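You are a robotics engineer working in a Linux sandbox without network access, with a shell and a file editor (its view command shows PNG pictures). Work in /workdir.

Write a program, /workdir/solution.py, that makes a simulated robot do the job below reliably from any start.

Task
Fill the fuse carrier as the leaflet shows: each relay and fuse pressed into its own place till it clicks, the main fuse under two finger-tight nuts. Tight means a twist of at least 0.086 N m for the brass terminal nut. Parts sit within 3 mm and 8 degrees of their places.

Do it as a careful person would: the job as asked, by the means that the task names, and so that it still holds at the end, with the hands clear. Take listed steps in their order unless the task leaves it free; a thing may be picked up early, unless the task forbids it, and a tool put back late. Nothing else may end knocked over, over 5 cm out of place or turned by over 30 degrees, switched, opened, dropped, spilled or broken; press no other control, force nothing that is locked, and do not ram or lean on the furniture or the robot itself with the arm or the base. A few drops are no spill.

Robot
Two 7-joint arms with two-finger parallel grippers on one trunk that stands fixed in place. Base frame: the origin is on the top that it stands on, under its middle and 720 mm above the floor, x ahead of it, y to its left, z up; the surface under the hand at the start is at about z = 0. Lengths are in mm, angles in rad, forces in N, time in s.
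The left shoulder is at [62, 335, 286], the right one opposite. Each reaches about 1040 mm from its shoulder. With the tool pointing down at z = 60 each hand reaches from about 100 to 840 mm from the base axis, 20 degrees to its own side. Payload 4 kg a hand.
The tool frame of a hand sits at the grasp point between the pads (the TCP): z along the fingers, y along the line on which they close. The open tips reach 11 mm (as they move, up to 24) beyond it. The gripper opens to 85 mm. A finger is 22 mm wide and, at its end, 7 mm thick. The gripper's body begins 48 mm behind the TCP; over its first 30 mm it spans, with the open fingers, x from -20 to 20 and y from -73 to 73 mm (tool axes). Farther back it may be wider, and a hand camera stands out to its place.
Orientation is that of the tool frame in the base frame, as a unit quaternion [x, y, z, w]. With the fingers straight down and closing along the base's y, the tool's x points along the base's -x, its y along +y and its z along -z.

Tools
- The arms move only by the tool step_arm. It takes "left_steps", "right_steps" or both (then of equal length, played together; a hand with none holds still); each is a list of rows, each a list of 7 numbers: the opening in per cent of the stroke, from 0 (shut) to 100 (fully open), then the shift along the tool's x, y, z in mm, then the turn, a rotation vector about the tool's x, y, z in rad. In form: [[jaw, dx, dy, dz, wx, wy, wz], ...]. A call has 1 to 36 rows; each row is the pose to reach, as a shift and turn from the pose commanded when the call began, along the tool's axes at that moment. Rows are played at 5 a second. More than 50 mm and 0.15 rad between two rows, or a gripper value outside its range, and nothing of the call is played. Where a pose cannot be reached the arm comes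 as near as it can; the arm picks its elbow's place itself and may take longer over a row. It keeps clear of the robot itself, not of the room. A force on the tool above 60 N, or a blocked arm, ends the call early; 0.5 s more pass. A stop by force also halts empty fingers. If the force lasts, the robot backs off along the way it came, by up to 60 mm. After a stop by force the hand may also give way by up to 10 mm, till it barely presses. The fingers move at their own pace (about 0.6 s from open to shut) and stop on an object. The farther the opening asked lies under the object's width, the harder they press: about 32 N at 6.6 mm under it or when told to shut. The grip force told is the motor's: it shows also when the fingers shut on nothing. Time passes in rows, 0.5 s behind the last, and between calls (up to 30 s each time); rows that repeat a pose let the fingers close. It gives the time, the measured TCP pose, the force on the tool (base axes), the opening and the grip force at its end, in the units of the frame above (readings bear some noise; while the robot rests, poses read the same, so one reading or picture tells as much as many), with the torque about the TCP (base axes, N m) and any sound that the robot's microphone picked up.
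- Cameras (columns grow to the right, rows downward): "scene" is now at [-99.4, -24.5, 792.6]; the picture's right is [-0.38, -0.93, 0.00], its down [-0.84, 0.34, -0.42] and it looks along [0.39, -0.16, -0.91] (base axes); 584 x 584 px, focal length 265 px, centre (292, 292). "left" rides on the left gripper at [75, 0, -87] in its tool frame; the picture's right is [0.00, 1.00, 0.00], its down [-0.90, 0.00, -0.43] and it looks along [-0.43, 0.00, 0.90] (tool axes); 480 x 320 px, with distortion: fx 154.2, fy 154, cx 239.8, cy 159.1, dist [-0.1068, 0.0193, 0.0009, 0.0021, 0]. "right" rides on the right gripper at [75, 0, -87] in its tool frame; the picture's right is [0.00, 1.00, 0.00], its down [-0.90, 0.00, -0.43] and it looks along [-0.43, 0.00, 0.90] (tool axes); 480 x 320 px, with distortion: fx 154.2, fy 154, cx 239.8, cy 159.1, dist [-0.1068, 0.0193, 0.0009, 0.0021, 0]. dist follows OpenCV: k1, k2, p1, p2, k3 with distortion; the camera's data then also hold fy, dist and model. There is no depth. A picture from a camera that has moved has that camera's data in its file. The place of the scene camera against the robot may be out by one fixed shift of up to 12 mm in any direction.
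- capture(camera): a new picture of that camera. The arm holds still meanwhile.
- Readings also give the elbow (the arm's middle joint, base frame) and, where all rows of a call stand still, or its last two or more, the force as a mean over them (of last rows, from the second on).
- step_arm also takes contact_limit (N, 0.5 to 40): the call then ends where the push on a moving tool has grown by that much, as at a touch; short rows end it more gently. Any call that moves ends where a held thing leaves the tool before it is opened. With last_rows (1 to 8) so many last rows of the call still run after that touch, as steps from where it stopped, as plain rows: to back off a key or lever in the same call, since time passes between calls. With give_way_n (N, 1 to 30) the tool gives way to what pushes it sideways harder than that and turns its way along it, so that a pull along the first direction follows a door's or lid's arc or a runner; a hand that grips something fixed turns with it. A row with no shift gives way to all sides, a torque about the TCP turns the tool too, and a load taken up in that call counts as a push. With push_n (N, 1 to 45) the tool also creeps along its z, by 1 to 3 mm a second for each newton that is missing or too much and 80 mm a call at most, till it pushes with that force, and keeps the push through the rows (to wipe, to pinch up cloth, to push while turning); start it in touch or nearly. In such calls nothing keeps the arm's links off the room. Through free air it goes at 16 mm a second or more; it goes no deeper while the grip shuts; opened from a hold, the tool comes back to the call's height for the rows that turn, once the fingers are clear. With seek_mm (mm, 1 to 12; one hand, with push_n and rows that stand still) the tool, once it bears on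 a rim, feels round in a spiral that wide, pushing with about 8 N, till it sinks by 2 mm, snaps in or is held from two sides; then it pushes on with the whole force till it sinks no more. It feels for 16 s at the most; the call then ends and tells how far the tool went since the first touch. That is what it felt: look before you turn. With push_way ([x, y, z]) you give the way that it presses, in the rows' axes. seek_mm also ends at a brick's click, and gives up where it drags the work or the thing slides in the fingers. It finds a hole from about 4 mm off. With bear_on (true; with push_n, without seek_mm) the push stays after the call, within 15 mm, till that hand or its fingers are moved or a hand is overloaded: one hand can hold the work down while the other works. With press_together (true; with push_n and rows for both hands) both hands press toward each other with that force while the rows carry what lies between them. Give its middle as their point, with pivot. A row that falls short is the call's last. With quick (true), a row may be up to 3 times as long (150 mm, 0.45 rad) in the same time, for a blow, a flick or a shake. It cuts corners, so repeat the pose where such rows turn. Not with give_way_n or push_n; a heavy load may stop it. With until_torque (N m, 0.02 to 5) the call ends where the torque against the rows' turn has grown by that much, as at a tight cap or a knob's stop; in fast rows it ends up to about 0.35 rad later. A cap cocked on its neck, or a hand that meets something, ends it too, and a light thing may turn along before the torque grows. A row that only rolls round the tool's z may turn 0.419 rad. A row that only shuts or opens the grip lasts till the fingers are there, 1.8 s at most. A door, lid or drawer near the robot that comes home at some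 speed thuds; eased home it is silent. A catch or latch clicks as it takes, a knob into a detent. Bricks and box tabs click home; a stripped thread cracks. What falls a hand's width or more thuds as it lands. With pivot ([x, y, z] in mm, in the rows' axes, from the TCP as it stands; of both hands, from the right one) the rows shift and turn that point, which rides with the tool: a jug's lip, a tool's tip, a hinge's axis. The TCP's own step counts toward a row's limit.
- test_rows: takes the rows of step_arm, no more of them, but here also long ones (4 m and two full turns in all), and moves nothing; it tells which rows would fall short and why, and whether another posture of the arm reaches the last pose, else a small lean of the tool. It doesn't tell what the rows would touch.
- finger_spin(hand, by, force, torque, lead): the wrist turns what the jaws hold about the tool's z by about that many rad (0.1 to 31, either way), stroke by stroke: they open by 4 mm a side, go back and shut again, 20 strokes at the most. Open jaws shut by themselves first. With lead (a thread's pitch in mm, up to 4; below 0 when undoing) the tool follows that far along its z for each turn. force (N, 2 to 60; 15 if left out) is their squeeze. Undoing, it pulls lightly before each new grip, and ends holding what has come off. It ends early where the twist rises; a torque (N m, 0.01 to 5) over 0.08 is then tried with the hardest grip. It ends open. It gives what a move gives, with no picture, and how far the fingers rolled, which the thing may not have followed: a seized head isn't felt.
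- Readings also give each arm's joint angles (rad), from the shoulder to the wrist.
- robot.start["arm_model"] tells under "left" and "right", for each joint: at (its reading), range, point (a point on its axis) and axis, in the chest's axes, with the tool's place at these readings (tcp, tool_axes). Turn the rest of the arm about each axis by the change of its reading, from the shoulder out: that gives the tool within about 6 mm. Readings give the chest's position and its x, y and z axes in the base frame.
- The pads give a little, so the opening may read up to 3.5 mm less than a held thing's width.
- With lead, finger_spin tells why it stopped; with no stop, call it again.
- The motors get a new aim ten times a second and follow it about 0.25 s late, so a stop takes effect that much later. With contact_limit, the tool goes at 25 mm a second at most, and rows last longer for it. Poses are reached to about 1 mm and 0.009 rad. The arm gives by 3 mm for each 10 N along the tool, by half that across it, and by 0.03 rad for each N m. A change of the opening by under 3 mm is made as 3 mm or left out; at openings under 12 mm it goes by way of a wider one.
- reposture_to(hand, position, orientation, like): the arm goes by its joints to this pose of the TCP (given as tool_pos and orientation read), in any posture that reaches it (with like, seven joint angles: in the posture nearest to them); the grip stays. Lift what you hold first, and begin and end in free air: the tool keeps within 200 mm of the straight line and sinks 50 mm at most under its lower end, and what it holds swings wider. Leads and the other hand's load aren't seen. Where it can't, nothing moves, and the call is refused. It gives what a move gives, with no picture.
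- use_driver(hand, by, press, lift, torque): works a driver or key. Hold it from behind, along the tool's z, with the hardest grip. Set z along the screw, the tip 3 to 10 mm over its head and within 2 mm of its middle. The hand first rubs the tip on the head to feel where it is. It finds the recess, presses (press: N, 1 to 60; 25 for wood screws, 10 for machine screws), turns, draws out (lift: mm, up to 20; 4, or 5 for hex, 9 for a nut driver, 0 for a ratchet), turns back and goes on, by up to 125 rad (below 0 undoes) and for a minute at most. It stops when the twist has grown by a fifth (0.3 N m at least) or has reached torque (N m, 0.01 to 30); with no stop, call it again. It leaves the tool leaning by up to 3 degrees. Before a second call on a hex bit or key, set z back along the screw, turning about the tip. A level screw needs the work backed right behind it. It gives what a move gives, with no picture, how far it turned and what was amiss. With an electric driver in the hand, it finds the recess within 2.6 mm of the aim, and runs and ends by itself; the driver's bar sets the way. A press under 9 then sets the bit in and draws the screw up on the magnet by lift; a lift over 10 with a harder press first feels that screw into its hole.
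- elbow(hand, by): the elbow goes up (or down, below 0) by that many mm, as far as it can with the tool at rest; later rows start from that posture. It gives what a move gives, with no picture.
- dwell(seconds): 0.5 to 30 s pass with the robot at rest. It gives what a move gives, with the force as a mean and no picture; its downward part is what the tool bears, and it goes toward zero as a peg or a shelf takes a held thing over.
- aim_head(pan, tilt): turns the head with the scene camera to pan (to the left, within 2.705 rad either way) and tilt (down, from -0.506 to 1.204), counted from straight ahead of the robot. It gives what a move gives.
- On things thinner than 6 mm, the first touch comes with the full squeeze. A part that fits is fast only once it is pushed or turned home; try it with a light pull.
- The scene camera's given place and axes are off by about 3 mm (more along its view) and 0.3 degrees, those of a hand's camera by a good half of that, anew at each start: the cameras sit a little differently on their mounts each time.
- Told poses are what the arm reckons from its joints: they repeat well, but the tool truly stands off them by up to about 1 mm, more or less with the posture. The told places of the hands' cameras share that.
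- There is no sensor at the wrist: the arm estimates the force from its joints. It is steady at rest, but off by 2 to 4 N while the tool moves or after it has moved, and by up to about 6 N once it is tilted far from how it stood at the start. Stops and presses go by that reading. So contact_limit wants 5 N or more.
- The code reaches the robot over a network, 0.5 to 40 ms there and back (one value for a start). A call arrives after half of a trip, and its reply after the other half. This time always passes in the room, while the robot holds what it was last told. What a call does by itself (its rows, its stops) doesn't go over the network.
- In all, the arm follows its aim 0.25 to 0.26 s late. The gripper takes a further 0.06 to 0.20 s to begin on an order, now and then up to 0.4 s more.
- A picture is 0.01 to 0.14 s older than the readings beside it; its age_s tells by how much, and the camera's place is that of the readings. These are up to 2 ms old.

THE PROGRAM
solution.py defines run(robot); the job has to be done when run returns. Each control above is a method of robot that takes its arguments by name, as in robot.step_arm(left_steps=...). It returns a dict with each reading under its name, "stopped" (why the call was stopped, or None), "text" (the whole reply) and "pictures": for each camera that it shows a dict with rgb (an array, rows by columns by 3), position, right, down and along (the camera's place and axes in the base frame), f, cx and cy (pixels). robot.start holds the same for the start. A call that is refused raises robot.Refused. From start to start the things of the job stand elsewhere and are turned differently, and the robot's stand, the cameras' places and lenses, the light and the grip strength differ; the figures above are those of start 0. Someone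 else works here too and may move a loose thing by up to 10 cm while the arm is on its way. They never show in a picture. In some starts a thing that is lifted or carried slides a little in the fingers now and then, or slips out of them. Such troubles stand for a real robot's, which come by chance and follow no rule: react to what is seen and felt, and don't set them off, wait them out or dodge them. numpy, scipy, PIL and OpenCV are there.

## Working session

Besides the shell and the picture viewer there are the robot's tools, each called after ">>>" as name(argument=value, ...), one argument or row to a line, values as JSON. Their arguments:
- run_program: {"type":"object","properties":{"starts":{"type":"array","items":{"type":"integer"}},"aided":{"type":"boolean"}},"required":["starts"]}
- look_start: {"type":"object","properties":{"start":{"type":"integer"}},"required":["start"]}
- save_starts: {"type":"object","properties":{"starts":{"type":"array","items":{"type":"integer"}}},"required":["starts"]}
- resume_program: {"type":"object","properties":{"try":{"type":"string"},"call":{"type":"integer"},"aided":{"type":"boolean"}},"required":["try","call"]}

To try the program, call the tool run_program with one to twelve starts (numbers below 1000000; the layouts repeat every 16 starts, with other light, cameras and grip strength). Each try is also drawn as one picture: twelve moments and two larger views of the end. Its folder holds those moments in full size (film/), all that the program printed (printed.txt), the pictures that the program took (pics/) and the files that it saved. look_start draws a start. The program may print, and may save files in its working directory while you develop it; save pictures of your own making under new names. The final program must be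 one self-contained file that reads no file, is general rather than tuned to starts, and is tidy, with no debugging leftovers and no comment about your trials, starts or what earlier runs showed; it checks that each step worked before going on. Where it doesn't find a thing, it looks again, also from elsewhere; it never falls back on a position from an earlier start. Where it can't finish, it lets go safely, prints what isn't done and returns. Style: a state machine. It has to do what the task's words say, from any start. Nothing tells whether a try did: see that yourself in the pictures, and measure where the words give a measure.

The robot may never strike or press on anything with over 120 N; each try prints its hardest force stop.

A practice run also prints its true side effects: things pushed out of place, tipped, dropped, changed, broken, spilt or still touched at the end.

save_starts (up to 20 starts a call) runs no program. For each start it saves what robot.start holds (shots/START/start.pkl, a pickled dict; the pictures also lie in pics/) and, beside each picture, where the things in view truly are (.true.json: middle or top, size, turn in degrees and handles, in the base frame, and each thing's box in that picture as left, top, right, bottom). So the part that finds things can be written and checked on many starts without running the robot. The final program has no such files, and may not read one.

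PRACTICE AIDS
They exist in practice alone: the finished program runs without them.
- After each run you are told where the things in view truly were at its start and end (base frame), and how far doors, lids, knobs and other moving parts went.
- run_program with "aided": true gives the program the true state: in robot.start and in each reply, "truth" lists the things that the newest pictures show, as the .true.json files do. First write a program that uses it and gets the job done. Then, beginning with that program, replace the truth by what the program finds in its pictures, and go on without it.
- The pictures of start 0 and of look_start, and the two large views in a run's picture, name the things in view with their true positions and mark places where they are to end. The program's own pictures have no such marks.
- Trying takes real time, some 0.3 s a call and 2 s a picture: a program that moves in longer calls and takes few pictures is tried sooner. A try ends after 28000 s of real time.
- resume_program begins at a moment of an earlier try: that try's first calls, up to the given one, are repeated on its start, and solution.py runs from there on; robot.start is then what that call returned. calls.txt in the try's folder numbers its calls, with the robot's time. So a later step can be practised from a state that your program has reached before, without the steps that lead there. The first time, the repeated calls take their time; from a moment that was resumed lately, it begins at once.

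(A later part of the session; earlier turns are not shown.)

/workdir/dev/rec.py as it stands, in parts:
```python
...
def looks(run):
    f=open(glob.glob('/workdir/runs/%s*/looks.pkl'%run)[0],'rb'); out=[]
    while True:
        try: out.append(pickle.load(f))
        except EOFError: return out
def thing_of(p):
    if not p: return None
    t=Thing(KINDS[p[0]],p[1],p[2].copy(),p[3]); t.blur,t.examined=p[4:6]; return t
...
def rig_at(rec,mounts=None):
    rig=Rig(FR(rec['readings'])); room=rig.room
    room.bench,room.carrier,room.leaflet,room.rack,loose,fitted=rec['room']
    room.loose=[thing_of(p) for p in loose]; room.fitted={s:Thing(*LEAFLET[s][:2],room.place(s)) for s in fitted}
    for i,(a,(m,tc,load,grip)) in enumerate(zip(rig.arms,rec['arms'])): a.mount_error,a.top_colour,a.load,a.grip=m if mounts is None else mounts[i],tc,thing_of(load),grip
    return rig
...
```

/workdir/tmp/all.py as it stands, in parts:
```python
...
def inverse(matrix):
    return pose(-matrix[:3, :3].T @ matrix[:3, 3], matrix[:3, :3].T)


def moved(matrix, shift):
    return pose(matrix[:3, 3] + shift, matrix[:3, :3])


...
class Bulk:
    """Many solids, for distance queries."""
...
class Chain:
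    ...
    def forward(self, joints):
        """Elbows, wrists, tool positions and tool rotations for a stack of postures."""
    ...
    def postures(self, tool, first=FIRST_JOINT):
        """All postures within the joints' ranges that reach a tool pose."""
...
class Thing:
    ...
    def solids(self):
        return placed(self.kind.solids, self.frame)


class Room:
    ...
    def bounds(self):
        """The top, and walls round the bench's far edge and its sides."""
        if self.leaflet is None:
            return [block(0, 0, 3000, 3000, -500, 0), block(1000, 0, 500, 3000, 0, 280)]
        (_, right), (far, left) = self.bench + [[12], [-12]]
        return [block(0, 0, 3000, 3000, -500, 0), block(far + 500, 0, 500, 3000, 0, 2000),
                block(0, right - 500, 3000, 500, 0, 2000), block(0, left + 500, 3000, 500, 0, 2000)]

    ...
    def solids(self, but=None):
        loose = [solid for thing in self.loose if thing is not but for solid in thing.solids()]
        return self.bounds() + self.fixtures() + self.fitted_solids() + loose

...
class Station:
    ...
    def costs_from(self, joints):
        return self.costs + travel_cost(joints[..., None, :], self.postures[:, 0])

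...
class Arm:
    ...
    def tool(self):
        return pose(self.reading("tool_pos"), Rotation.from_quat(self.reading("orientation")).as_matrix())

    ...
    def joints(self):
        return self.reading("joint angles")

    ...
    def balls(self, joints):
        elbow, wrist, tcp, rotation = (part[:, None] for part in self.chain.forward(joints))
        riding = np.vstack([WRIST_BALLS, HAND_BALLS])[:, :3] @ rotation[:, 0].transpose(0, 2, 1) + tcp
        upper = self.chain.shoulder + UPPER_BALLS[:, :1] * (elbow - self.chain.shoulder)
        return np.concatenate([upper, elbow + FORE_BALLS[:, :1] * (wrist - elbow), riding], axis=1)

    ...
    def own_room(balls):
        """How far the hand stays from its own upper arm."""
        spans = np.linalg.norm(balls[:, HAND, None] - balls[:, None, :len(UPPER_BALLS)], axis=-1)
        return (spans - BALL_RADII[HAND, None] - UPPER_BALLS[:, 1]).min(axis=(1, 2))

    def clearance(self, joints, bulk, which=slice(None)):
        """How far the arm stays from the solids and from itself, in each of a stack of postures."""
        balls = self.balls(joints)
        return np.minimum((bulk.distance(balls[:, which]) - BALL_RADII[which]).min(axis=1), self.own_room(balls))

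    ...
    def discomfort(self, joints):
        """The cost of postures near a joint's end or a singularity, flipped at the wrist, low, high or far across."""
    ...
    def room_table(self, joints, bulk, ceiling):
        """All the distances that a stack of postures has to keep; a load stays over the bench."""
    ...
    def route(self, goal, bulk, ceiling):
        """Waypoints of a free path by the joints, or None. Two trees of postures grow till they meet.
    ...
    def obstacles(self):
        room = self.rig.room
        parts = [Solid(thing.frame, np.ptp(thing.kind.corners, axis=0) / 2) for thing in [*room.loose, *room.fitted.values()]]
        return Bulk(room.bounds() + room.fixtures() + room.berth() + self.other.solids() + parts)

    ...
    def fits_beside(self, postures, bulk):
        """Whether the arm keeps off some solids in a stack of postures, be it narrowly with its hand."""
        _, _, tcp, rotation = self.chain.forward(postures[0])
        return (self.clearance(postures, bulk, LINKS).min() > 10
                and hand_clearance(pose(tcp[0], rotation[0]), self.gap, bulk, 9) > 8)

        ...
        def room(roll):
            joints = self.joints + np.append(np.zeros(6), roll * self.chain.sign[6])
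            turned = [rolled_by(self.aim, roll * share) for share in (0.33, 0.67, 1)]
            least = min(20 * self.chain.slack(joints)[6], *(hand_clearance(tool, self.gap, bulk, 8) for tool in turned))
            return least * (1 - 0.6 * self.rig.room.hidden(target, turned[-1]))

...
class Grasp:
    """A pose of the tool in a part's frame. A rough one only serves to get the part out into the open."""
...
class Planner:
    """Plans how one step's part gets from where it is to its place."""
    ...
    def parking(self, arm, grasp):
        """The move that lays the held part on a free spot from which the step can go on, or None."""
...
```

>>> run_program(
  starts=[120,41,44,52,54,48,49,50,53,43,47,39],
  aided=true,
)

```text
start 120: the program ran to its end; ended at 1986 s after 1081 calls; force stops 0; side effects: none; picture: runs/020_start120/film.png
truly, at the start (base frame, mm): main fuse middle [96.0, -75.0, 7.0], turned 161.0 degrees; brass terminal nut middle [272.0, 345.0, 6.0], turned -41.0 degrees; brass terminal nut middle [369.0, 306.0, 6.0], turned 115.0 degrees; black relay middle [73.0, 118.0, 14.0], turned 115.0 degrees; grey relay middle [432.0, 137.0, 14.0], turned 52.0 degrees; black relay middle [446.0, 334.0, 14.0], turned 129.0 degrees; blue relay middle [319.0, 352.0, 14.0], turned 107.0 degrees; pink cartridge fuse middle [424.0, 61.0, 6.0], turned -70.0 degrees; green cartridge fuse middle [161.0, 155.0, 6.0], turned -24.0 degrees; yellow cartridge fuse middle [134.0, 93.0, 6.0], turned -102.0 degrees; green blade fuse middle [430.0, -25.0, 5.0], turned -80.0 degrees; yellow blade fuse middle [154.0, -275.0, 5.0], turned 47.0 degrees; red blade fuse middle [272.0, -394.0, 5.0], turned -118.0 degrees; orange blade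 fuse middle [450.0, -217.0, 5.0], turned -164.0 degrees; yellow blade fuse middle [278.0, -188.0, 23.0], turned 90.0 degrees; blue blade fuse middle [365.0, -7.0, 5.0], turned -96.0 degrees
truly, at the end (base frame, mm): main fuse middle [273.0, -81.0, 50.0], turned 90.0 degrees; brass terminal nut middle [247.0, -81.0, 55.0], turned -156.0 degrees; brass terminal nut middle [298.0, -81.0, 55.0], turned -167.0 degrees; black relay middle [313.0, 12.0, 50.0], turned -90.0 degrees; grey relay middle [313.0, 57.0, 50.0], turned -91.0 degrees; black relay middle [313.0, 102.0, 50.0], turned -90.0 degrees; blue relay middle [313.0, -33.0, 50.0], turned -92.0 degrees; green blade fuse middle [238.0, -31.0, 46.0], turned -90.0 degrees; red blade fuse middle [239.0, 61.0, 46.0], turned -90.0 degrees; leaflet middle [619.0, -36.0, 133.0], turned -91.0 degrees
green cartridge fuse for (0, 119): the green cartridge fuse has left the fingers
The carrier is filled.

start 41: the program ran to its end; ended at 1926 s after 1066 calls; force stops 0; side effects: none; picture: runs/020_start41/film.png
truly, at the start (base frame, mm): main fuse middle [413.0, -346.0, 7.0], turned -53.0 degrees; brass terminal nut middle [284.0, 332.0, 6.0], turned 22.0 degrees; black relay middle [420.0, 94.0, 14.0], turned 21.0 degrees; grey relay middle [415.0, 304.0, 14.0], turned -139.0 degrees; black relay middle [289.0, 227.0, 14.0], turned -44.0 degrees; blue relay middle [433.0, -53.0, 14.0], turned 84.0 degrees; pink cartridge fuse middle [183.0, 328.0, 6.0], turned 171.0 degrees; green cartridge fuse middle [358.0, 260.0, 6.0], turned 89.0 degrees; yellow cartridge fuse middle [177.0, 207.0, 6.0], turned -9.0 degrees; green blade fuse middle [182.0, -315.0, 5.0], turned 171.0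 degrees; yellow blade fuse middle [429.0, -246.0, 5.0], turned -172.0 degrees; red blade fuse middle [148.0, 44.0, 5.0], turned -80.0 degrees; orange blade fuse middle [157.0, -220.0, 5.0], turned -15.0 degrees; yellow blade fuse middle [426.0, -116.0, 5.0], turned 82.0 degrees; blue blade fuse middle [95.0, -50.0, 5.0], turned -23.0 degrees; green blade fuse middle [367.0, -219.0, 5.0], turned 81.0 degrees
truly, at the end (base frame, mm): main fuse middle [274.0, -132.0, 50.0], turned -90.0 degrees; brass terminal nut middle [247.0, -131.0, 55.0], turned 155.0 degrees; brass terminal nut middle [298.0, -131.0, 55.0], turned -173.0 degrees; black relay middle [313.0, -38.0, 50.0], turned -90.0 degrees; grey relay middle [313.0, 7.0, 50.0], turned -90.0 degrees; black relay middle [313.0, 52.0, 50.0], turned -90.0 degrees; blue relay middle [313.0, -83.0, 50.0], turned -90.0 degrees; pink cartridge fuse middle [318.0, 95.0, 41.0], turned 90.0 degrees; green cartridge fuse middle [273.0, 95.0, 41.0], turned -90.0 degrees; yellow cartridge fuse middle [228.0, 95.0, 41.0], turned -90.0 degrees; green blade fuse middle [238.0, -81.0, 47.0], turned 90.0 degrees; yellow blade fuse middle [239.0, -35.0, 47.0], turned -90.0 degrees; red blade fuse middle [239.0, 11.0, 47.0], turned -90.0 degrees; orange blade fuse middle [238.0, -12.0, 47.0], turned -90.0 degrees; yellow blade fuse middle [238.0, 34.0, 47.0], turned -90.0 degrees; blue blade fuse middle [238.0, -58.0, 46.0], turned -90.0 degrees
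blue relay for (40, -59): the blue relay has left the fingers
yellow cartridge fuse for (-45, 119): the yellow cartridge fuse has left the fingers
green blade fuse for (-35, -57): the green blade fuse has left the fingers
The carrier is filled.

start 44: the program ran to its end; ended at 1760 s after 928 calls; force stops 0; side effects: none; picture: runs/020_start44/film.png
truly, at the start (base frame, mm): main fuse middle [22.0, -545.0, 7.0], turned -96.0 degrees; brass terminal nut middle [410.0, -212.0, 6.0], turned -103.0 degrees; brass terminal nut middle [405.0, -119.0, 6.0], turned 113.0 degrees; black relay middle [88.0, -35.0, 14.0], turned 59.0 degrees; grey relay middle [327.0, -20.0, 14.0], turned 10.0 degrees; black relay middle [105.0, -126.0, 14.0], turned 9.0 degrees; blue relay middle [17.0, -84.0, 14.0], turned 2.0 degrees; pink cartridge fuse middle [260.0, 168.0, 6.0], turned 153.0 degrees; green cartridge fuse middle [230.0, 40.0, 6.0], turned -49.0 degrees; yellow cartridge fuse middle [92.0, -257.0, 6.0], turned -158.0 degrees; green blade fuse middle [346.0, -361.0, 5.0], turned 72.0 degrees; yellow blade fuse middle [384.0, -288.0, 5.0], turned 79.0 degrees; red blade fuse middle [37.0, -240.0, 5.0], turned 5.0 degrees; orange blade fuse middle [11.0, -442.0, 5.0], turned -55.0 degrees; yellow blade fuse middle [352.0, -495.0, 5.0], turned -40.0 degrees; blue blade fuse middle [248.0, -644.0, 5.0], turned -165.0 degrees
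truly, at the end (base frame, mm): main fuse middle [224.0, -331.0, 50.0], turned -90.0 degrees; brass terminal nut middle [197.0, -331.0, 55.0], turned -146.0 degrees; brass terminal nut middle [248.0, -331.0, 55.0], turned -24.0 degrees; black relay middle [263.0, -238.0, 50.0], turned -90.0 degrees; grey relay middle [263.0, -193.0, 50.0], turned -90.0 degrees; black relay middle [263.0, -148.0, 50.0], turned -90.0 degrees; blue relay middle [263.0, -283.0, 50.0], turned -90.0 degrees; pink cartridge fuse middle [268.0, -105.0, 41.0], turned -90.0 degrees; green cartridge fuse middle [223.0, -105.0, 41.0], turned -90.0 degrees; yellow cartridge fuse middle [178.0, -105.0, 41.0], turned -90.0 degrees; green blade fuse middle [188.0, -143.0, 46.0], turned -90.0 degrees; yellow blade fuse middle [188.0, -166.0, 47.0], turned -90.0 degrees; red blade fuse middle [189.0, -189.0, 47.0], turned -90.0 degrees; orange blade fuse middle [188.0, -212.0, 46.0], turned -90.0 degrees; yellow blade fuse middle [189.0, -235.0, 47.0], turned -90.0 degrees; blue blade fuse middle [188.0, -258.0, 46.0], turned -90.0 degrees
black relay for (40, -14): the black relay has left the fingers
The carrier is filled.

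start 52: the program ran to its end; ended at 1838 s after 1003 calls; force stops 0; side effects: none; picture: runs/020_start52/film.png
truly, at the start (base frame, mm): main fuse middle [36.0, -626.0, 7.0], turned -54.0 degrees; brass terminal nut middle [389.0, 41.0, 6.0], turned 98.0 degrees; brass terminal nut middle [392.0, -184.0, 6.0], turned -5.0 degrees; black relay middle [77.0, 49.0, 14.0], turned -142.0 degrees; grey relay middle [304.0, -53.0, 14.0], turned -145.0 degrees; black relay middle [316.0, 66.0, 14.0], turned -89.0 degrees; blue relay middle [204.0, -15.0, 14.0], turned -13.0 degrees; pink cartridge fuse middle [100.0, -157.0, 6.0], turned 176.0 degrees; green cartridge fuse middle [48.0, -248.0, 6.0], turned -56.0 degrees; yellow cartridge fuse middle [386.0, -136.0, 6.0], turned -158.0 degrees; green blade fuse middle [146.0, -651.0, 5.0], turned 92.0 degrees; yellow blade fuse middle [130.0, -422.0, 5.0], turned -151.0 degrees; red blade fuse middle [414.0, -498.0, 5.0], turned -48.0 degrees; orange blade fuse middle [339.0, -686.0, 5.0], turned 111.0 degrees; yellow blade fuse middle [367.0, -430.0, 5.0], turned 24.0 degrees; blue blade fuse middle [156.0, -254.0, 5.0], turned 124.0 degrees
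truly, at the end (base frame, mm): main fuse middle [272.0, -381.0, 50.0], turned -90.0 degrees; brass terminal nut middle [298.0, -381.0, 55.0], turned 159.0 degrees; brass terminal nut middle [247.0, -381.0, 55.0], turned 44.0 degrees; black relay middle [313.0, -198.0, 50.0], turned -90.0 degrees; grey relay middle [313.0, -243.0, 50.0], turned -90.0 degrees; black relay middle [313.0, -288.0, 50.0], turned -90.0 degrees; blue relay middle [313.0, -333.0, 50.0], turned -90.0 degrees; pink cartridge fuse middle [318.0, -155.0, 41.0], turned -90.0 degrees; green cartridge fuse middle [273.0, -155.0, 41.0], turned -90.0 degrees; yellow cartridge fuse middle [228.0, -155.0, 41.0], turned -90.0 degrees; green blade fuse middle [238.0, -193.0, 46.0], turned -90.0 degrees; yellow blade fuse middle [239.0, -216.0, 47.0], turned -90.0 degrees; red blade fuse middle [238.0, -239.0, 47.0], turned -90.0 degrees; orange blade fuse middle [239.0, -262.0, 47.0], turned -90.0 degrees; yellow blade fuse middle [239.0, -285.0, 47.0], turned -90.0 degrees; blue blade fuse middle [238.0, -308.0, 47.0], turned -90.0 degrees
brass nut for (25, -108): the right arm finds no free way
black relay for (40, 76): the fingers shut at 41 mm, not at 28
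green blade fuse for (-35, 81): the fingers shut at 0 mm, not at 36
The carrier is filled.

start 54: the program ran to its end; ended at 2565 s after 1453 calls; force stops 0; side effects: none; picture: runs/020_start54/film.png
truly, at the start (base frame, mm): main fuse middle [418.0, -213.0, 7.0], turned 174.0 degrees; brass terminal nut middle [317.0, 316.0, 6.0], turned -163.0 degrees; black relay middle [200.0, 198.0, 14.0], turned 97.0 degrees; grey relay middle [457.0, 7.0, 14.0], turned -140.0 degrees; black relay middle [133.0, 10.0, 14.0], turned 170.0 degrees; blue relay middle [292.0, 253.0, 14.0], turned 72.0 degrees; pink cartridge fuse middle [350.0, 178.0, 6.0], turned -131.0 degrees; green cartridge fuse middle [153.0, 57.0, 6.0], turned -87.0 degrees; yellow cartridge fuse middle [185.0, -90.0, 6.0], turned -171.0 degrees; green blade fuse middle [433.0, -338.0, 5.0], turned 168.0 degrees; yellow blade fuse middle [414.0, -423.0, 5.0], turned 2.0 degrees; red blade fuse middle [367.0, -155.0, 5.0], turned -113.0 degrees; orange blade fuse middle [270.0, -238.0, 6.0], turned -90.0 degrees; yellow blade fuse middle [351.0, -227.0, 10.0], turned -37.0 degrees; blue blade fuse middle [13.0, -219.0, 5.0], turned -148.0 degrees; green blade fuse middle [137.0, -97.0, 5.0], turned -103.0 degrees
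truly, at the end (base frame, mm): main fuse middle [272.0, -181.0, 51.0], turned 90.0 degrees; brass terminal nut middle [247.0, -181.0, 55.0], turned 74.0 degrees; black relay middle [313.0, 2.0, 50.0], turned -90.0 degrees; grey relay middle [313.0, -43.0, 50.0], turned -90.0 degrees; black relay middle [313.0, -88.0, 50.0], turned -91.0 degrees; blue relay middle [313.0, -133.0, 50.0], turned -90.0 degrees; pink cartridge fuse middle [318.0, 45.0, 41.0], turned -90.0 degrees; green cartridge fuse middle [273.0, 45.0, 41.0], turned -90.0 degrees; yellow cartridge fuse middle [228.0, 45.0, 41.0], turned -90.0 degrees; green blade fuse middle [238.0, -131.0, 47.0], turned -90.0 degrees; yellow blade fuse middle [239.0, -85.0, 47.0], turned -90.0 degrees; red blade fuse middle [238.0, -39.0, 46.0], turned -90.0 degrees; orange blade fuse middle [238.0, -62.0, 46.0], turned -90.0 degrees; yellow blade fuse middle [239.0, -16.0, 47.0], turned -90.0 degrees; blue blade fuse middle [238.0, -108.0, 47.0], turned -90.0 degrees; green blade fuse middle [239.0, 7.0, 46.0], turned -90.0 degrees
brass nut for (25, -108): there is no room to take it
brass nut for (25, -108): there is no room to take it
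brass nut for (25, -108): there is no room to take it
orange blade fuse for (-35, 12): there is no room to take it
brass nut for (25, -108): there is no room to take it
brass nut for (25, -108): there is no room to take it
brass nut for (25, -108): there is no room to take it
brass nut for (25, -108): there is no room to take it
brass nut for (25, -108): there is no room to take it
brass nut for (25, -108): there is no room to take it
brass nut for (25, -108): there is no room to take it
brass nut for (25, -108): there is no room to take it
brass nut for (25, -108): there is no room to take it
brass nut for (25, -108): there is no room to take it
brass nut for (25, -108): there is no room to take it
brass nut for (25, -108): there is no room to take it
brass nut for (25, -108): there is no room to take it
Not done: brass nut for (25, -108)

start 48: the program ran to its end; ended at 1724 s after 891 calls; force stops 0; side effects: fc fuse0 is still touched; picture: runs/020_start48/film.png
truly, at the start (base frame, mm): main fuse middle [441.0, -341.0, 7.0], turned 94.0 degrees; brass terminal nut middle [426.0, -29.0, 6.0], turned 173.0 degrees; brass terminal nut middle [441.0, 125.0, 6.0], turned -128.0 degrees; black relay middle [366.0, 37.0, 14.0], turned 63.0 degrees; grey relay middle [218.0, 204.0, 14.0], turned -123.0 degrees; black relay middle [166.0, 69.0, 14.0], turned -154.0 degrees; blue relay middle [362.0, 165.0, 14.0], turned 109.0 degrees; pink cartridge fuse middle [269.0, 61.0, 6.0], turned -125.0 degrees; green cartridge fuse middle [280.0, 138.0, 6.0], turned 177.0 degrees; yellow blade fuse middle [372.0, -82.0, 5.0], turned -89.0 degrees; red blade fuse middle [108.0, -83.0, 5.0], turned 40.0 degrees; orange blade fuse middle [353.0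, -427.0, 5.0], turned 11.0 degrees; yellow blade fuse middle [131.0, -618.0, 5.0], turned -96.0 degrees; blue blade fuse middle [160.0, -177.0, 5.0], turned -143.0 degrees; green blade fuse middle [426.0, -269.0, 5.0], turned -16.0 degrees; leaflet middle [623.0, -88.0, 133.0], turned -87.0 degrees
truly, at the end (base frame, mm): main fuse middle [273.0, -282.0, 50.0], turned 90.0 degrees; brass terminal nut middle [247.0, -281.0, 55.0], turned 160.0 degrees; brass terminal nut middle [298.0, -281.0, 55.0], turned 118.0 degrees; black relay middle [313.0, -98.0, 50.0], turned -90.0 degrees; grey relay middle [313.0, -143.0, 50.0], turned -90.0 degrees; black relay middle [313.0, -187.0, 50.0], turned -90.0 degrees; blue relay middle [313.0, -231.0, 52.0], turned -90.0 degrees; green blade fuse middle [73.0, -413.0, 74.0], turned -8.0 degrees; yellow blade fuse middle [239.0, -185.0, 47.0], turned 90.0 degrees; red blade fuse middle [238.0, -139.0, 46.0], turned -90.0 degrees; orange blade fuse middle [238.0, -162.0, 46.0], turned -90.0 degrees; yellow blade fuse middle [239.0, -116.0, 47.0], turned -90.0 degrees; blue blade fuse middle [238.0, -208.0, 46.0], turned -90.0 degrees; green blade fuse middle [238.0, -93.0, 46.0], turned -90.0 degrees
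green blade fuse for (-35, -57): the right arm finds no free way
green blade fuse for (-35, -57): the right arm finds no free way
green blade fuse for (-35, -57): the right arm finds no free way
green blade fuse for (-35, -57): the right arm finds no free way
green blade fuse for (-35, -57): the right arm finds no free way
green blade fuse for (-35, -57): the right arm finds no free way
green blade fuse for (-35, -57): the right arm finds no free way
green blade fuse for (-35, -57): the right arm finds no free way
green blade fuse for (-35, -57): the right arm finds no free way
green blade fuse for (-35, -57): the right arm finds no free way
green blade fuse for (-35, -57): the right arm finds no free way
green blade fuse for (-35, -57): the right arm finds no free way
green blade fuse for (-35, -57): the right arm finds no free way
green blade fuse for (-35, -57): the right arm finds no free way
green blade fuse for (-35, -57): the right arm finds no free way
green blade fuse for (-35, -57): the right arm finds no free way
green blade fuse for (-35, -57): the right arm finds no free way
Not done: green blade fuse for (-35, -57)

start 49: the program ran to its end; ended at 1805 s after 996 calls; force stops 0; side effects: none; picture: runs/020_start49/film.png
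truly, at the start (base frame, mm): main fuse middle [389.0, -37.0, 7.0], turned 142.0 degrees; brass terminal nut middle [364.0, 96.0, 6.0], turned -164.0 degrees; black relay middle [357.0, 205.0, 14.0], turned 163.0 degrees; grey relay middle [269.0, 307.0, 14.0], turned 4.0 degrees; black relay middle [213.0, 465.0, 14.0], turned -53.0 degrees; blue relay middle [401.0, 312.0, 14.0], turned 78.0 degrees; pink cartridge fuse middle [86.0, 126.0, 6.0], turned 132.0 degrees; green cartridge fuse middle [227.0, 367.0, 6.0], turned -143.0 degrees; yellow cartridge fuse middle [314.0, 363.0, 6.0], turned -177.0 degrees; green blade fuse middle [35.0, -230.0, 5.0], turned 130.0 degrees; yellow blade fuse middle [390.0, 35.0, 5.0], turned 128.0 degrees; red blade fuse middle [139.0, 84.0, 8.0], turned 169.0 degrees; orange blade fuse middle [116.0, -11.0, 5.0], turned -10.0 degrees; yellow blade fuse middle [61.0, -67.0, 5.0], turned -25.0 degrees; blue blade fuse middle [351.0, -226.0, 5.0], turned 31.0 degrees; green blade fuse middle [172.0, -79.0, 11.0], turned -74.0 degrees
truly, at the end (base frame, mm): main fuse middle [222.0, -31.0, 50.0], turned 89.0 degrees; brass terminal nut middle [198.0, -31.0, 55.0], turned 100.0 degrees; brass terminal nut middle [248.0, -31.0, 55.0], turned 36.0 degrees; black relay middle [263.0, 152.0, 50.0], turned -90.0 degrees; grey relay middle [263.0, 107.0, 50.0], turned -90.0 degrees; black relay middle [263.0, 62.0, 50.0], turned -90.0 degrees; blue relay middle [263.0, 17.0, 50.0], turned -91.0 degrees; yellow cartridge fuse middle [178.0, 195.0, 41.0], turned -90.0 degrees; green blade fuse middle [188.0, 157.0, 46.0], turned -90.0 degrees; yellow blade fuse middle [188.0, 134.0, 47.0], turned -90.0 degrees; red blade fuse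 middle [188.0, 111.0, 47.0], turned -90.0 degrees; orange blade fuse middle [188.0, 88.0, 47.0], turned -90.0 degrees; yellow blade fuse middle [189.0, 65.0, 47.0], turned -90.0 degrees; blue blade fuse middle [188.0, 42.0, 47.0], turned -90.0 degrees; green blade fuse middle [188.0, 19.0, 47.0], turned -90.0 degrees; leaflet middle [553.0, 77.0, 133.0], turned -86.0 degrees
black relay for (40, 76): no click, 1 mm over the seat
black relay for (40, -14): no click, -0 mm over the seat
black relay for (40, -14): no click, -0 mm over the seat
red blade fuse for (-35, 35): the fingers shut at 23 mm, not at 36
The carrier is filled.

start 50: the program ran to its end; ended at 1863 s after 1043 calls; force stops 0; side effects: none; picture: runs/020_start50/film.png
truly, at the start (base frame, mm): main fuse middle [373.0, -285.0, 7.0], turned -52.0 degrees; brass terminal nut middle [180.0, 35.0, 6.0], turned 63.0 degrees; brass terminal nut middle [389.0, 37.0, 6.0], turned -2.0 degrees; black relay middle [221.0, 222.0, 14.0], turned -37.0 degrees; grey relay middle [88.0, 45.0, 14.0], turned 70.0 degrees; black relay middle [233.0, 127.0, 14.0], turned -159.0 degrees; blue relay middle [448.0, -58.0, 14.0], turned -66.0 degrees; pink cartridge fuse middle [38.0, 106.0, 6.0], turned -90.0 degrees; green cartridge fuse middle [146.0, 2.0, 6.0], turned -177.0 degrees; yellow cartridge fuse middle [532.0, 118.0, 6.0], turned -43.0 degrees; green blade fuse middle [172.0, -90.0, 5.0], turned -129.0 degrees; yellow blade fuse middle [453.0, -172.0, 5.0], turned -6.0 degrees; red blade fuse middle [21.0, -181.0, 5.0], turned -66.0 degrees; orange blade fuse middle [372.0, -138.0, 5.0], turned 117.0 degrees; yellow blade fuse middle [135.0, -206.0, 5.0], turned -129.0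 degrees; blue blade fuse middle [266.0, -474.0, 5.0], turned -90.0 degrees
truly, at the end (base frame, mm): main fuse middle [274.0, -182.0, 50.0], turned -90.0 degrees; brass terminal nut middle [247.0, -181.0, 55.0], turned -44.0 degrees; brass terminal nut middle [299.0, -181.0, 55.0], turned -109.0 degrees; black relay middle [313.0, 2.0, 50.0], turned -90.0 degrees; grey relay middle [313.0, -43.0, 50.0], turned -90.0 degrees; black relay middle [313.0, -88.0, 50.0], turned -90.0 degrees; blue relay middle [313.0, -133.0, 50.0], turned -90.0 degrees; pink cartridge fuse middle [318.0, 45.0, 41.0], turned -90.0 degrees; green cartridge fuse middle [273.0, 45.0, 41.0], turned -90.0 degrees; yellow cartridge fuse middle [228.0, 45.0, 41.0], turned -90.0 degrees; green blade fuse middle [238.0, -131.0, 47.0], turned -90.0 degrees; yellow blade fuse middle [238.0, -16.0, 47.0], turned -90.0 degrees; red blade fuse middle [238.0, -39.0, 47.0], turned -90.0 degrees; orange blade fuse middle [239.0, -62.0, 47.0], turned -90.0 degrees; yellow blade fuse middle [239.0, -85.0, 46.0], turned -90.0 degrees; blue blade fuse middle [238.0, -108.0, 47.0], turned -90.0 degrees
orange blade fuse for (-35, 12): there is no room to take it
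orange blade fuse for (-35, 12): the fingers shut at 23 mm, not at 43
orange blade fuse for (-35, 12): the fingers shut at 23 mm, not at 36
orange blade fuse for (-35, 12): there is no room to take it
yellow blade fuse for (-35, -11): the right arm finds no free way
The carrier is filled.

start 53: the program ran to its end; ended at 1962 s after 1014 calls; force stops 0; side effects: none; picture: runs/020_start53/film.png
truly, at the start (base frame, mm): main fuse middle [385.0, -556.0, 7.0], turned -130.0 degrees; brass terminal nut middle [331.0, 55.0, 6.0], turned 136.0 degrees; black relay middle [391.0, 169.0, 14.0], turned 43.0 degrees; grey relay middle [363.0, -155.0, 14.0], turned 107.0 degrees; black relay middle [80.0, 97.0, 14.0], turned 38.0 degrees; blue relay middle [266.0, 87.0, 14.0], turned -79.0 degrees; pink cartridge fuse middle [255.0, -43.0, 6.0], turned -30.0 degrees; green cartridge fuse middle [158.0, -135.0, 6.0], turned -38.0 degrees; yellow cartridge fuse middle [346.0, -8.0, 6.0], turned 162.0 degrees; yellow blade fuse middle [197.0, -430.0, 9.0], turned -155.0 degrees; red blade fuse middle [422.0, -178.0, 5.0], turned -57.0 degrees; orange blade fuse middle [426.0, -382.0, 5.0], turned -79.0 degrees; blue blade fuse middle [140.0, -613.0, 5.0], turned 48.0 degrees; green blade fuse middle [442.0, -485.0, 5.0], turned 126.0 degrees; leaflet middle [605.0, -283.0, 133.0], turned -84.0 degrees
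truly, at the end (base frame, mm): main fuse middle [273.0, -382.0, 50.0], turned 90.0 degrees; brass terminal nut middle [247.0, -381.0, 55.0], turned -170.0 degrees; brass terminal nut middle [298.0, -381.0, 55.0], turned 71.0 degrees; black relay middle [313.0, -288.0, 50.0], turned -90.0 degrees; grey relay middle [313.0, -243.0, 50.0], turned -90.0 degrees; black relay middle [313.0, -198.0, 50.0], turned -90.0 degrees; blue relay middle [313.0, -333.0, 50.0], turned -90.0 degrees; pink cartridge fuse middle [318.0, -155.0, 41.0], turned 90.0 degrees; green cartridge fuse middle [273.0, -155.0, 41.0], turned -90.0 degrees; yellow cartridge fuse middle [228.0, -155.0, 41.0], turned -90.0 degrees; green blade fuse middle [238.0, -331.0, 46.0], turned -90.0 degrees; yellow blade fuse middle [238.0, -285.0, 47.0], turned -90.0 degrees; red blade fuse middle [238.0, -239.0, 46.0], turned -90.0 degrees; orange blade fuse middle [239.0, -262.0, 46.0], turned -90.0 degrees; yellow blade fuse middle [238.0, -216.0, 47.0], turned -90.0 degrees; blue blade fuse middle [238.0, -308.0, 46.0], turned -90.0 degrees
blue relay for (40, -59): the blue relay has left the fingers
pink cartridge fuse for (45, 119): the pink cartridge fuse has left the fingers
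blue blade fuse for (-35, -34): no click, -10 mm over the seat
The carrier is filled.

start 43: the program ran to its end; ended at 2290 s after 1185 calls; force stops 0; side effects: none; picture: runs/020_start43/film.png
truly, at the start (base frame, mm): main fuse middle [294.0, -391.0, 7.0], turned -166.0 degrees; brass terminal nut middle [332.0, -108.0, 6.0], turned -121.0 degrees; brass terminal nut middle [308.0, 151.0, 6.0], turned 148.0 degrees; black relay middle [320.0, 29.0, 14.0], turned -93.0 degrees; grey relay middle [37.0, 184.0, 14.0], turned 178.0 degrees; black relay middle [1.0, 258.0, 14.0], turned -141.0 degrees; blue relay middle [258.0, 151.0, 14.0], turned 18.0 degrees; pink cartridge fuse middle [376.0, -12.0, 6.0], turned 98.0 degrees; green cartridge fuse middle [202.0, 175.0, 6.0], turned 47.0 degrees; yellow cartridge fuse middle [336.0, 281.0, 6.0], turned -123.0 degrees; green blade fuse middle [448.0, -234.0, 5.0], turned 50.0 degrees; yellow blade fuse middle [272.0, -273.0, 5.0], turned -131.0 degrees; red blade fuse middle [54.0, 78.0, 5.0], turned 112.0 degrees; yellow blade fuse middle [278.0, -198.0, 5.0], turned 43.0 degrees; blue blade fuse middle [188.0, -199.0, 5.0], turned 175.0 degrees; green blade fuse middle [-7.0, -174.0, 5.0], turned -160.0 degrees
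truly, at the end (base frame, mm): main fuse middle [172.0, -131.0, 50.0], turned 90.0 degrees; brass terminal nut middle [199.0, -131.0, 55.0], turned -146.0 degrees; brass terminal nut middle [148.0, -131.0, 55.0], turned 34.0 degrees; black relay middle [213.0, 52.0, 50.0], turned -90.0 degrees; grey relay middle [213.0, 7.0, 50.0], turned -90.0 degrees; black relay middle [213.0, -38.0, 50.0], turned -90.0 degrees; blue relay middle [213.0, -83.0, 50.0], turned -90.0 degrees; pink cartridge fuse middle [218.0, 95.0, 41.0], turned -90.0 degrees; green cartridge fuse middle [173.0, 95.0, 41.0], turned -90.0 degrees; yellow cartridge fuse middle [128.0, 95.0, 41.0], turned -90.0 degrees; green blade fuse middle [138.0, 57.0, 46.0], turned -90.0 degrees; yellow blade fuse middle [138.0, -35.0, 47.0], turned 90.0 degrees; red blade fuse middle [138.0, 11.0, 47.0], turned 90.0 degrees; orange blade fuse middle [138.0, -12.0, 47.0], turned -90.0 degrees; yellow blade fuse middle [138.0, 34.0, 47.0], turned -90.0 degrees; blue blade fuse middle [138.0, -58.0, 46.0], turned -90.0 degrees
red blade fuse for (-35, 35): the red blade fuse has left the fingers
red blade fuse for (-35, 35): the fingers shut at 0 mm, not at 9
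red blade fuse for (-35, 35): the fingers shut at 0 mm, not at 9
red blade fuse for (-35, 35): the fingers shut at 0 mm, not at 9
red blade fuse for (-35, 35): the finger tips don't meet the part
red blade fuse for (-35, 35): the fingers shut at 0 mm, not at 9
red blade fuse for (-35, 35): the fingers shut at 0 mm, not at 9
orange blade fuse for (-35, 12): the orange blade fuse has left the fingers
orange blade fuse for (-35, 12): the fingers shut at 0 mm, not at 9
orange blade fuse for (-35, 12): the fingers shut at 0 mm, not at 9
orange blade fuse for (-35, 12): the fingers shut at 0 mm, not at 9
orange blade fuse for (-35, 12): the finger tips don't meet the part
orange blade fuse for (-35, 12): the fingers shut at 0 mm, not at 9
The carrier is filled.

start 47: the program ran to its end; ended at 1250 s after 652 calls; force stops 0; side effects: fc fuse0 is still touched; picture: runs/020_start47/film.png
truly, at the start (base frame, mm): main fuse middle [508.0, -366.0, 7.0], turned -159.0 degrees; brass terminal nut middle [228.0, 240.0, 6.0], turned -83.0 degrees; black relay middle [230.0, 139.0, 14.0], turned -27.0 degrees; grey relay middle [312.0, 148.0, 14.0], turned -135.0 degrees; black relay middle [470.0, 259.0, 14.0], turned 24.0 degrees; blue relay middle [368.0, 337.0, 14.0], turned -155.0 degrees; pink cartridge fuse middle [374.0, 41.0, 6.0], turned -33.0 degrees; green cartridge fuse middle [169.0, 27.0, 6.0], turned 17.0 degrees; yellow cartridge fuse middle [179.0, 385.0, 6.0], turned 67.0 degrees; yellow blade fuse middle [215.0, -248.0, 5.0], turned -173.0 degrees; red blade fuse middle [411.0, -322.0, 5.0], turned 143.0 degrees; orange blade fuse middle [313.0, -231.0, 11.0], turned -106.0 degrees; yellow blade fuse middle [269.0, -240.0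, 6.0], turned -92.0 degrees; blue blade fuse middle [133.0, -156.0, 5.0], turned -13.0 degrees; green blade fuse middle [406.0, -172.0, 5.0], turned 58.0 degrees; leaflet middle [580.0, -91.0, 133.0], turned -86.0 degrees
truly, at the end (base frame, mm): main fuse middle [273.0, -182.0, 50.0], turned 90.0 degrees; brass terminal nut middle [247.0, -181.0, 55.0], turned 163.0 degrees; brass terminal nut middle [298.0, -181.0, 55.0], turned -51.0 degrees; black relay middle [313.0, -88.0, 50.0], turned -90.0 degrees; grey relay middle [313.0, -43.0, 50.0], turned -90.0 degrees; black relay middle [313.0, 2.0, 50.0], turned -91.0 degrees; blue relay middle [313.0, -133.0, 50.0], turned -90.0 degrees; pink cartridge fuse middle [318.0, 45.0, 41.0], turned -90.0 degrees; yellow cartridge fuse middle [228.0, 45.0, 41.0], turned -90.0 degrees; green blade fuse middle [178.0, -468.0, 75.0], turned 103.0 degrees; yellow blade fuse middle [215.0, -248.0, 5.0], turned -173.0 degrees; red blade fuse middle [411.0, -322.0, 5.0], turned 143.0 degrees; orange blade fuse middle [313.0, -231.0, 11.0], turned -106.0 degrees; yellow blade fuse middle [269.0, -240.0, 6.0], turned -92.0 degrees; blue blade fuse middle [133.0, -156.0, 5.0], turned -13.0 degrees; green blade fuse middle [406.0, -172.0, 5.0], turned 58.0 degrees
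yellow cartridge fuse for (-45, 119): the fingers shut at 0 mm, not at 32
green blade fuse for (-35, 81): the right arm finds no free way
green blade fuse for (-35, 81): the right arm finds no free way
green blade fuse for (-35, 81): the right arm finds no free way
green blade fuse for (-35, 81): the right arm finds no free way
green blade fuse for (-35, 81): the right arm finds no free way
green blade fuse for (-35, 81): the right arm finds no free way
green blade fuse for (-35, 81): the right arm finds no free way
green blade fuse for (-35, 81): the right arm finds no free way
green blade fuse for (-35, 81): the right arm finds no free way
green blade fuse for (-35, 81): the right arm finds no free way
green blade fuse for (-35, 81): the right arm finds no free way
green blade fuse for (-35, 81): the right arm finds no free way
green blade fuse for (-35, 81): the right arm finds no free way
green blade fuse for (-35, 81): the right arm finds no free way
green blade fuse for (-35, 81): the right arm finds no free way
green blade fuse for (-35, 81): the right arm finds no free way
green blade fuse for (-35, 81): the right arm finds no free way
Not done: green blade fuse for (-35, 81); yellow blade fuse for (-35, 58); red blade fuse for (-35, 35); orange blade fuse for (-35, 12); yellow blade fuse for (-35, -11); blue blade fuse for (-35, -34); green blade fuse for (-35, -57)

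start 39: the program ran to its end; ended at 1574 s after 838 calls; force stops 0; side effects: none; picture: runs/020_start39/film.png
truly, at the start (base frame, mm): main fuse middle [97.0, -636.0, 7.0], turned -154.0 degrees; black relay middle [248.0, -5.0, 14.0], turned 133.0 degrees; grey relay middle [356.0, -14.0, 14.0], turned -82.0 degrees; black relay middle [45.0, -133.0, 14.0], turned 144.0 degrees; blue relay middle [287.0, 65.0, 14.0], turned 28.0 degrees; pink cartridge fuse middle [400.0, 51.0, 6.0], turned -20.0 degrees; green cartridge fuse middle [158.0, -4.0, 6.0], turned -106.0 degrees; yellow cartridge fuse middle [133.0, 113.0, 6.0], turned -75.0 degrees; green blade fuse middle [394.0, -419.0, 5.0], turned -132.0 degrees; yellow blade fuse middle [384.0, -296.0, 5.0], turned -50.0 degrees; red blade fuse middle [378.0, -129.0, 5.0], turned -73.0 degrees; orange blade fuse middle [329.0, -649.0, 5.0], turned -22.0 degrees; yellow blade fuse middle [336.0, -455.0, 5.0], turned 64.0 degrees; blue blade fuse middle [-2.0, -468.0, 5.0], turned 104.0 degrees; leaflet middle [537.0, -164.0, 133.0], turned -88.0 degrees
truly, at the end (base frame, mm): main fuse middle [222.0, -331.0, 50.0], turned -90.0 degrees; brass terminal nut middle [249.0, -331.0, 55.0], turned 80.0 degrees; brass terminal nut middle [197.0, -331.0, 55.0], turned -77.0 degrees; black relay middle [263.0, -238.0, 50.0], turned -90.0 degrees; grey relay middle [263.0, -193.0, 50.0], turned -90.0 degrees; black relay middle [263.0, -148.0, 50.0], turned -90.0 degrees; blue relay middle [263.0, -283.0, 50.0], turned -90.0 degrees; pink cartridge fuse middle [268.0, -105.0, 41.0], turned -90.0 degrees; green cartridge fuse middle [223.0, -105.0, 41.0], turned -90.0 degrees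; yellow cartridge fuse middle [178.0, -105.0, 41.0], turned -90.0 degrees; green blade fuse middle [189.0, -281.0, 47.0], turned -90.0 degrees; yellow blade fuse middle [188.0, -166.0, 47.0], turned -90.0 degrees; red blade fuse middle [188.0, -189.0, 47.0], turned -90.0 degrees; orange blade fuse middle [189.0, -212.0, 47.0], turned -90.0 degrees; yellow blade fuse middle [189.0, -235.0, 46.0], turned -90.0 degrees; blue blade fuse middle [189.0, -258.0, 47.0], turned -90.0 degrees
The carrier is filled.
```

```bash
cd /workdir; cat dev/lg.sh; for s in 48 47; do n=$(grep -n -m1 "no free way" runs/020_start$s/log.txt | cut -d: -f1); sed -n "$((n-14)),$((n+6))p" runs/020_start$s/log.txt | cut -c1-190; echo; done
```

```text
#!/bin/bash
# usage: lg.sh run from to  (sim seconds)
awk -v a=$2 -v b=$3 '$1+0>=a && $1+0<=b' /workdir/runs/$1*/log.txt | grep -v "${4:-XXXX}" | sed -E "s/stopped( in row [0-9]+)? \((left|right) hand\):/STOP/; s/the force on the tool changed.*/touch/; s/; the commanded.*//; s/the (left|right) tool went since the first touch/went/; s/[{}']//g; s/ +/ /g; s/\[ /[/g; s/contact_limit: /cl/; s/step_a/s/; s/repost/R/" | cut -c1-${W:-200}
1559.4     #861 look 135 right
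1559.4   examine green blade fuse [  72.7 -412.     4.5] -> green blade fuse m0.84 at [  73.7 -411.9    4.5] z[-0.61, -0.79, 0.0] |  err [ 0.7  1.1 -0.5] yaw 52.0 tilt 90
1559.4 STATE pick  step 16  cpu 98
1561.2     #862 step_a r 2  [  62.2 -425.3   97.5] gap 43.6 F [-1.9 -0.4 -3.3] j7 1.12
1562.6     #863 repost r 0  [  32.  -464.8   95.6] gap 43.6 F [-1.2  0.7 -2.3] j7 0.94 span 0.30 off 0.01 dt 1.4
1563.9     #864 repost r 0  [  63.3 -425.5   97.8] gap 43.6 F [-1.3  0.4 -2.1] j7 0.73 span 0.21 off 0.01 dt 1.3
1567.4     #865 step_a r 13 {'contact_limit': 8} [  63.1 -425.8   27.5] gap 43.6 F [-2.6  2.  -1. ] j7 0.88
1568.7     #866 step_a r 3  [  63.1 -425.7   27.4] gap 28.7 F [-2.6  2.  -1. ] j7 0.88
1570.0     #867 step_a r 4 {'contact_limit': 12} [  63.5 -425.8   42.8] gap 28.7 F [-1.3  0.9 -2.2] j7 0.85
1571.3     #868 step_a r 4  [  63.1 -425.9   96.9] gap 28.7 F [-1.8  1.8 -1.6] j7 0.72
1571.3 STATE carry  step 16 right cpu 98
1571.3   grasp w 29.2 tip [-0.  -4.4  2.4] z [0.0, 0.78, -0.63] y [1.0, -0.0, 0.0] False
1571.3 STATE park  step 16 right cpu 98
1574.2     #869 repost l 0  [528.8 350.3 325.9] gap 39.9 F [0.2 0.  1.2] j7 -1.73 span 0.46 off 0.00 dt 2.9
1574.2 TROUBLE the right arm finds no free way
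1574.2 STATE recover  step 16 right cpu 101
1574.2 STATE carry  step 16 right cpu 101
1574.2   grasp w 28.7 tip [-0.  -4.4  2.4] z [0.0, 0.78, -0.63] y [1.0, -0.0, 0.0] False
1574.2 STATE park  step 16 right cpu 102
1574.2 TROUBLE the right arm finds no free way
1574.2 STATE recover  step 16 right cpu 107

1134.5 STATE pick  step 10  cpu 73
1136.6     #631 step_a r 2  [ 191.7 -468.    97.2] gap 43.6 F [-1.4 -0.2 -0.1] j7 -2.02
1140.8     #632 repost r 0  [  29.5 -113.8  172.3] gap 43.6 F [-1.3 -0.7 -2.3] j7 -2.21 span 1.33 off 0.02 dt 4.2
1142.1     #633 repost r 0  [ -43.7 -139.   176.3] gap 43.6 F [-0.1 -3.  -0.2] j7 -2.17 span 0.21 off 0.05 dt 1.3
1146.4     #634 repost r 0  [  34.8 -528.4  121.5] gap 43.6 F [-2.6 -2.5 -1.7] j7 -2.37 span 1.46 off 0.06 dt 4.3
1148.3     #635 repost r 0  [ 191.1 -466.3   97.5] gap 43.6 F [-2.3  0.  -0.7] j7 -2.43 span 0.46 off 0.06 dt 1.9
1151.8     #636 step_a r 13 {'contact_limit': 8} [ 190.8 -466.4   27.4] gap 43.6 F [-1.6 -2.7 -2.5] j7 -2.34
1153.3     #637 step_a r 3  [ 190.9 -466.4   27.5] gap 28.9 F [-1.5 -2.4 -2.1] j7 -2.34
1154.7     #638 step_a r 4 {'contact_limit': 12} [ 191.  -466.5   42.7] gap 28.9 F [-1.7 -2.5 -2.3] j7 -2.35
1156.0     #639 step_a r 4  [ 190.8 -466.7   97.6] gap 28.9 F [-2.6 -0.5 -1.7] j7 -2.43
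1156.0 STATE carry  step 10 right cpu 74
1156.0   grasp w 29.2 tip [-0.   0.   6.2] z [0.0, 0.97, -0.26] y [-1.0, 0.0, 0.0] False
1156.0 STATE hand_over  step 10 right cpu 74
1159.0     #640 repost l 0  [524.2 345.6 218.3] gap 23.1 F [ 0.  -0.1 -0.5] j7 1.23 span 0.67 off 0.03 dt 3.0
1159.0 TROUBLE the right arm finds no free way
1159.0 STATE recover  step 10 right cpu 77
1159.0 STATE carry  step 10 right cpu 77
1159.0   grasp w 28.9 tip [-0.   0.   6.2] z [0.0, 0.97, -0.26] y [-1.0, 0.0, 0.0] False
1159.0 STATE hand_over  step 10 right cpu 77
1159.0 TROUBLE the right arm finds no free way
1159.0 STATE recover  step 10 right cpu 79
```

```bash
cd /workdir; cat > dev/y8.py <<'E'
exec(open('/workdir/dev/rec.py').read())
for run,calls in (('020_start48',(855,870)),('020_start47',(624,640))):
    L=looks(run); r=L[-1]; rig=rig_at(r); R=rig.arms[1]; print(run,rig.room.bench.ravel(),rig.room.carrier[:2,3], 'inspect joints',R.joints.round(2).tolist())
    for l in open('/workdir/runs/%s/joints.txt'%run):
        n,h,a,b,c,dt=l.split(';')
        if calls[0]<=int(n)<=calls[1] and h=='right':
            q=np.array(eval(b)); e,w,t,_=R.chain.forward(q); print(n,q.round(2).tolist(),e[0],w[0],t[0],'walls',R.clearance(q,Bulk(rig.room.bounds()[1:])),'own',R.own_room(R.balls(q)),'disc',R.discomfort(q[None]))
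E
python3 dev/y8.py
```

```text
020_start48 [ -57.4 -855.2  742.6  489.8] [ 272.6 -174.2] inspect joints [1.54, -0.62, -2.46, 2.4, -0.39, 0.99, 1.12]
856 [1.24, -0.47, -1.77, 2.39, -0.29, 0.98, 0.6] [   8.9 -525.4  655.5] [-170.3 -395.6  432.1] [ -72.8 -343.7  143. ] walls [134.2] own [134.2] disc [0.8]
857 [1.68, -0.7, -2.25, 2.4, -0.48, 1.07, 0.58] [ 109.2 -606.1  600.4] [ -60.8 -576.6  337.6] [  62.2 -425.4   97.2] walls [130.3] own [130.3] disc [0.8]
863 [1.64, -0.69, -2.16, 2.33, -0.55, 1.11, 0.94] [  98.3 -603.8  603.9] [ -92.9 -576.6  355.7] [  32.6 -464.4   95.9] walls [138.3] own [138.3] disc [0.6]
864 [1.82, -0.8, -2.05, 2.39, -0.55, 1.16, 0.73] [ 154.  -627.3  569.3] [ -54.2 -580.9  338.2] [  62.7 -425.5   97.5] walls [121.3] own [121.3] disc [0.8]
020_start47 [ -57.3 -745.8  747.7  599.2] [273.7 -73.8] inspect joints [-0.53, 0.31, 0.05, 2.44, 0.24, 0.62, -2.02]
626 [-0.4, 0.31, 0.21, 2.44, 0.16, 0.61, -2.63] [ 179.6 -380.3  686.1] [ 270.  -464.1  397. ] [ 190.8 -466.9   97.8] walls [178.6] own [178.6] disc [0.9]
632 [0.8, -0.06, -1.13, 2.42, 0.24, 0.69, -2.21] [  39.8 -359.6  705.3] [ -22.4 -155.5  474.4] [  29.6 -114.2  172.1] walls [167.4] own [167.4] disc [1.2]
633 [0.93, -0.15, -1.34, 2.42, 0.19, 0.69, -2.17] [  21.8 -396.5  699.8] [ -91.6 -209.6  474. ] [ -43.8 -139.   176.4] walls [166.7] own [166.7] disc [1.]
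634 [2.4, -0.28, -2.33, 2.43, 0.11, 0.61, -2.37] [ 167.4 -400.8  687.1] [ 117.7 -556.1  418.4] [  34.6 -528.   121.5] walls [123.8] own [175.] disc [0.9]
635 [2.85, -0.33, -2.7, 2.43, 0.09, 0.6, -2.43] [ 203.2 -348.1  681.8] [ 271.5 -460.2  396.2] [ 191.  -466.7   97.4] walls [179.2] own [179.2] disc [1.6]
```

```bash
cd /workdir; cat > dev/y9.py <<'E'
exec(open('/workdir/dev/rec.py').read())
def setq(rig,arm,q):
    _,_,p,r=arm.chain.forward(q); h=arm.hand
    rig.readings.update({h+'_joint angles':list(q),h+'_tool_pos':list(p[0]),h+'_orientation':list(Rotation.from_matrix(r[0]).as_quat())}); arm.aim=arm.tool
def last_joints(run,hand,upto=1e9):
    return [np.array(eval(l.split(';')[3])) for l in open('/workdir/runs/%s/joints.txt'%run) if l.split(';')[1]==hand and int(l.split(';')[0])<=upto][-1]
if __name__=='__main__':
  for run in ('020_start48','020_start47'):
    L=looks(run); r=L[-1]; rig=rig_at(r); Lf,R=rig.arms; print(R.chain.range.T)
    for a in rig.arms: setq(rig,a,last_joints(run,a.hand))
    th=thing_of(r['thing']); th=min(rig.room.loose,key=lambda x:np.linalg.norm(x.middle-th.middle)); rig.room.loose.remove(th); rig.readings['right_finger_gap']=29
    R.load=th; R.grip=inverse(R.tool)@moved(th.frame,Z*70)
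    P=Planner(rig,r['step']); m=P.parking(R,Grasp(inverse(R.grip),29,margin=.05)); st=m.station; order=np.argsort(st.costs_from(R.joints)); B=R.obstacles()
    T=R.room_table(R.joints[None],B,450)[0]; n=len(B.solids); print('tight at start',[(i//n,i%n,round(float(T[i]))) for i in np.nonzero(T<14)[0]], m.tool[:3,3])
    for share in (0,0.1,0.25,0.5):
        g=st.postures[order[int(share*len(order))],0]; t0=time.time(); w=R.route(g,B,450); print(g,R.fits_beside(g[None],Bulk(Lf.solids())),w and len(w),'%.1f'%(time.time()-t0))
E
OMP_NUM_THREADS=1 python3 dev/y9.py
```

```text
[[-3.1 -2.2 -3.1  0.  -3.1 -2.  -3.1]
 [ 3.1  2.2  3.1  2.5  3.1  2.   3.1]]
tight at start [(np.int64(17), np.int64(10), 12), (np.int64(19), np.int64(10), 5), (np.int64(21), np.int64(10), -1)] [273.2  59.3  27.8]
[ 1.3  0.7 -0.4  2.1  1.3  1.   0.6] True None 0.5
[ 1.1  0.7 -0.6  2.1  1.4  1.1  0.5] True None 0.5
[ 0.8  1.  -1.1  2.   1.5  1.5  0.4] True None 0.5
[ 1.4  0.6 -0.2  2.1 -1.9 -0.8 -2.5] True None 0.5
[[-3.1 -2.2 -3.1  0.  -3.1 -2.  -3.1]
 [ 3.1  2.2  3.1  2.5  3.1  2.   3.1]]
tight at start [] [277.9 179.   27.7]
[ 0.8  0.9 -0.9  1.5  1.   1.2 -2. ] True None 0.5
[ 1.1  0.8 -0.3  1.5  0.6  0.9 -1.7] True None 0.5
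[ 1.7  0.8  0.6  1.5 -0.3  0.8 -1. ] True None 0.5
[ 1.   0.8 -0.6  1.5 -2.3 -1.   1.3] True None 0.5
```

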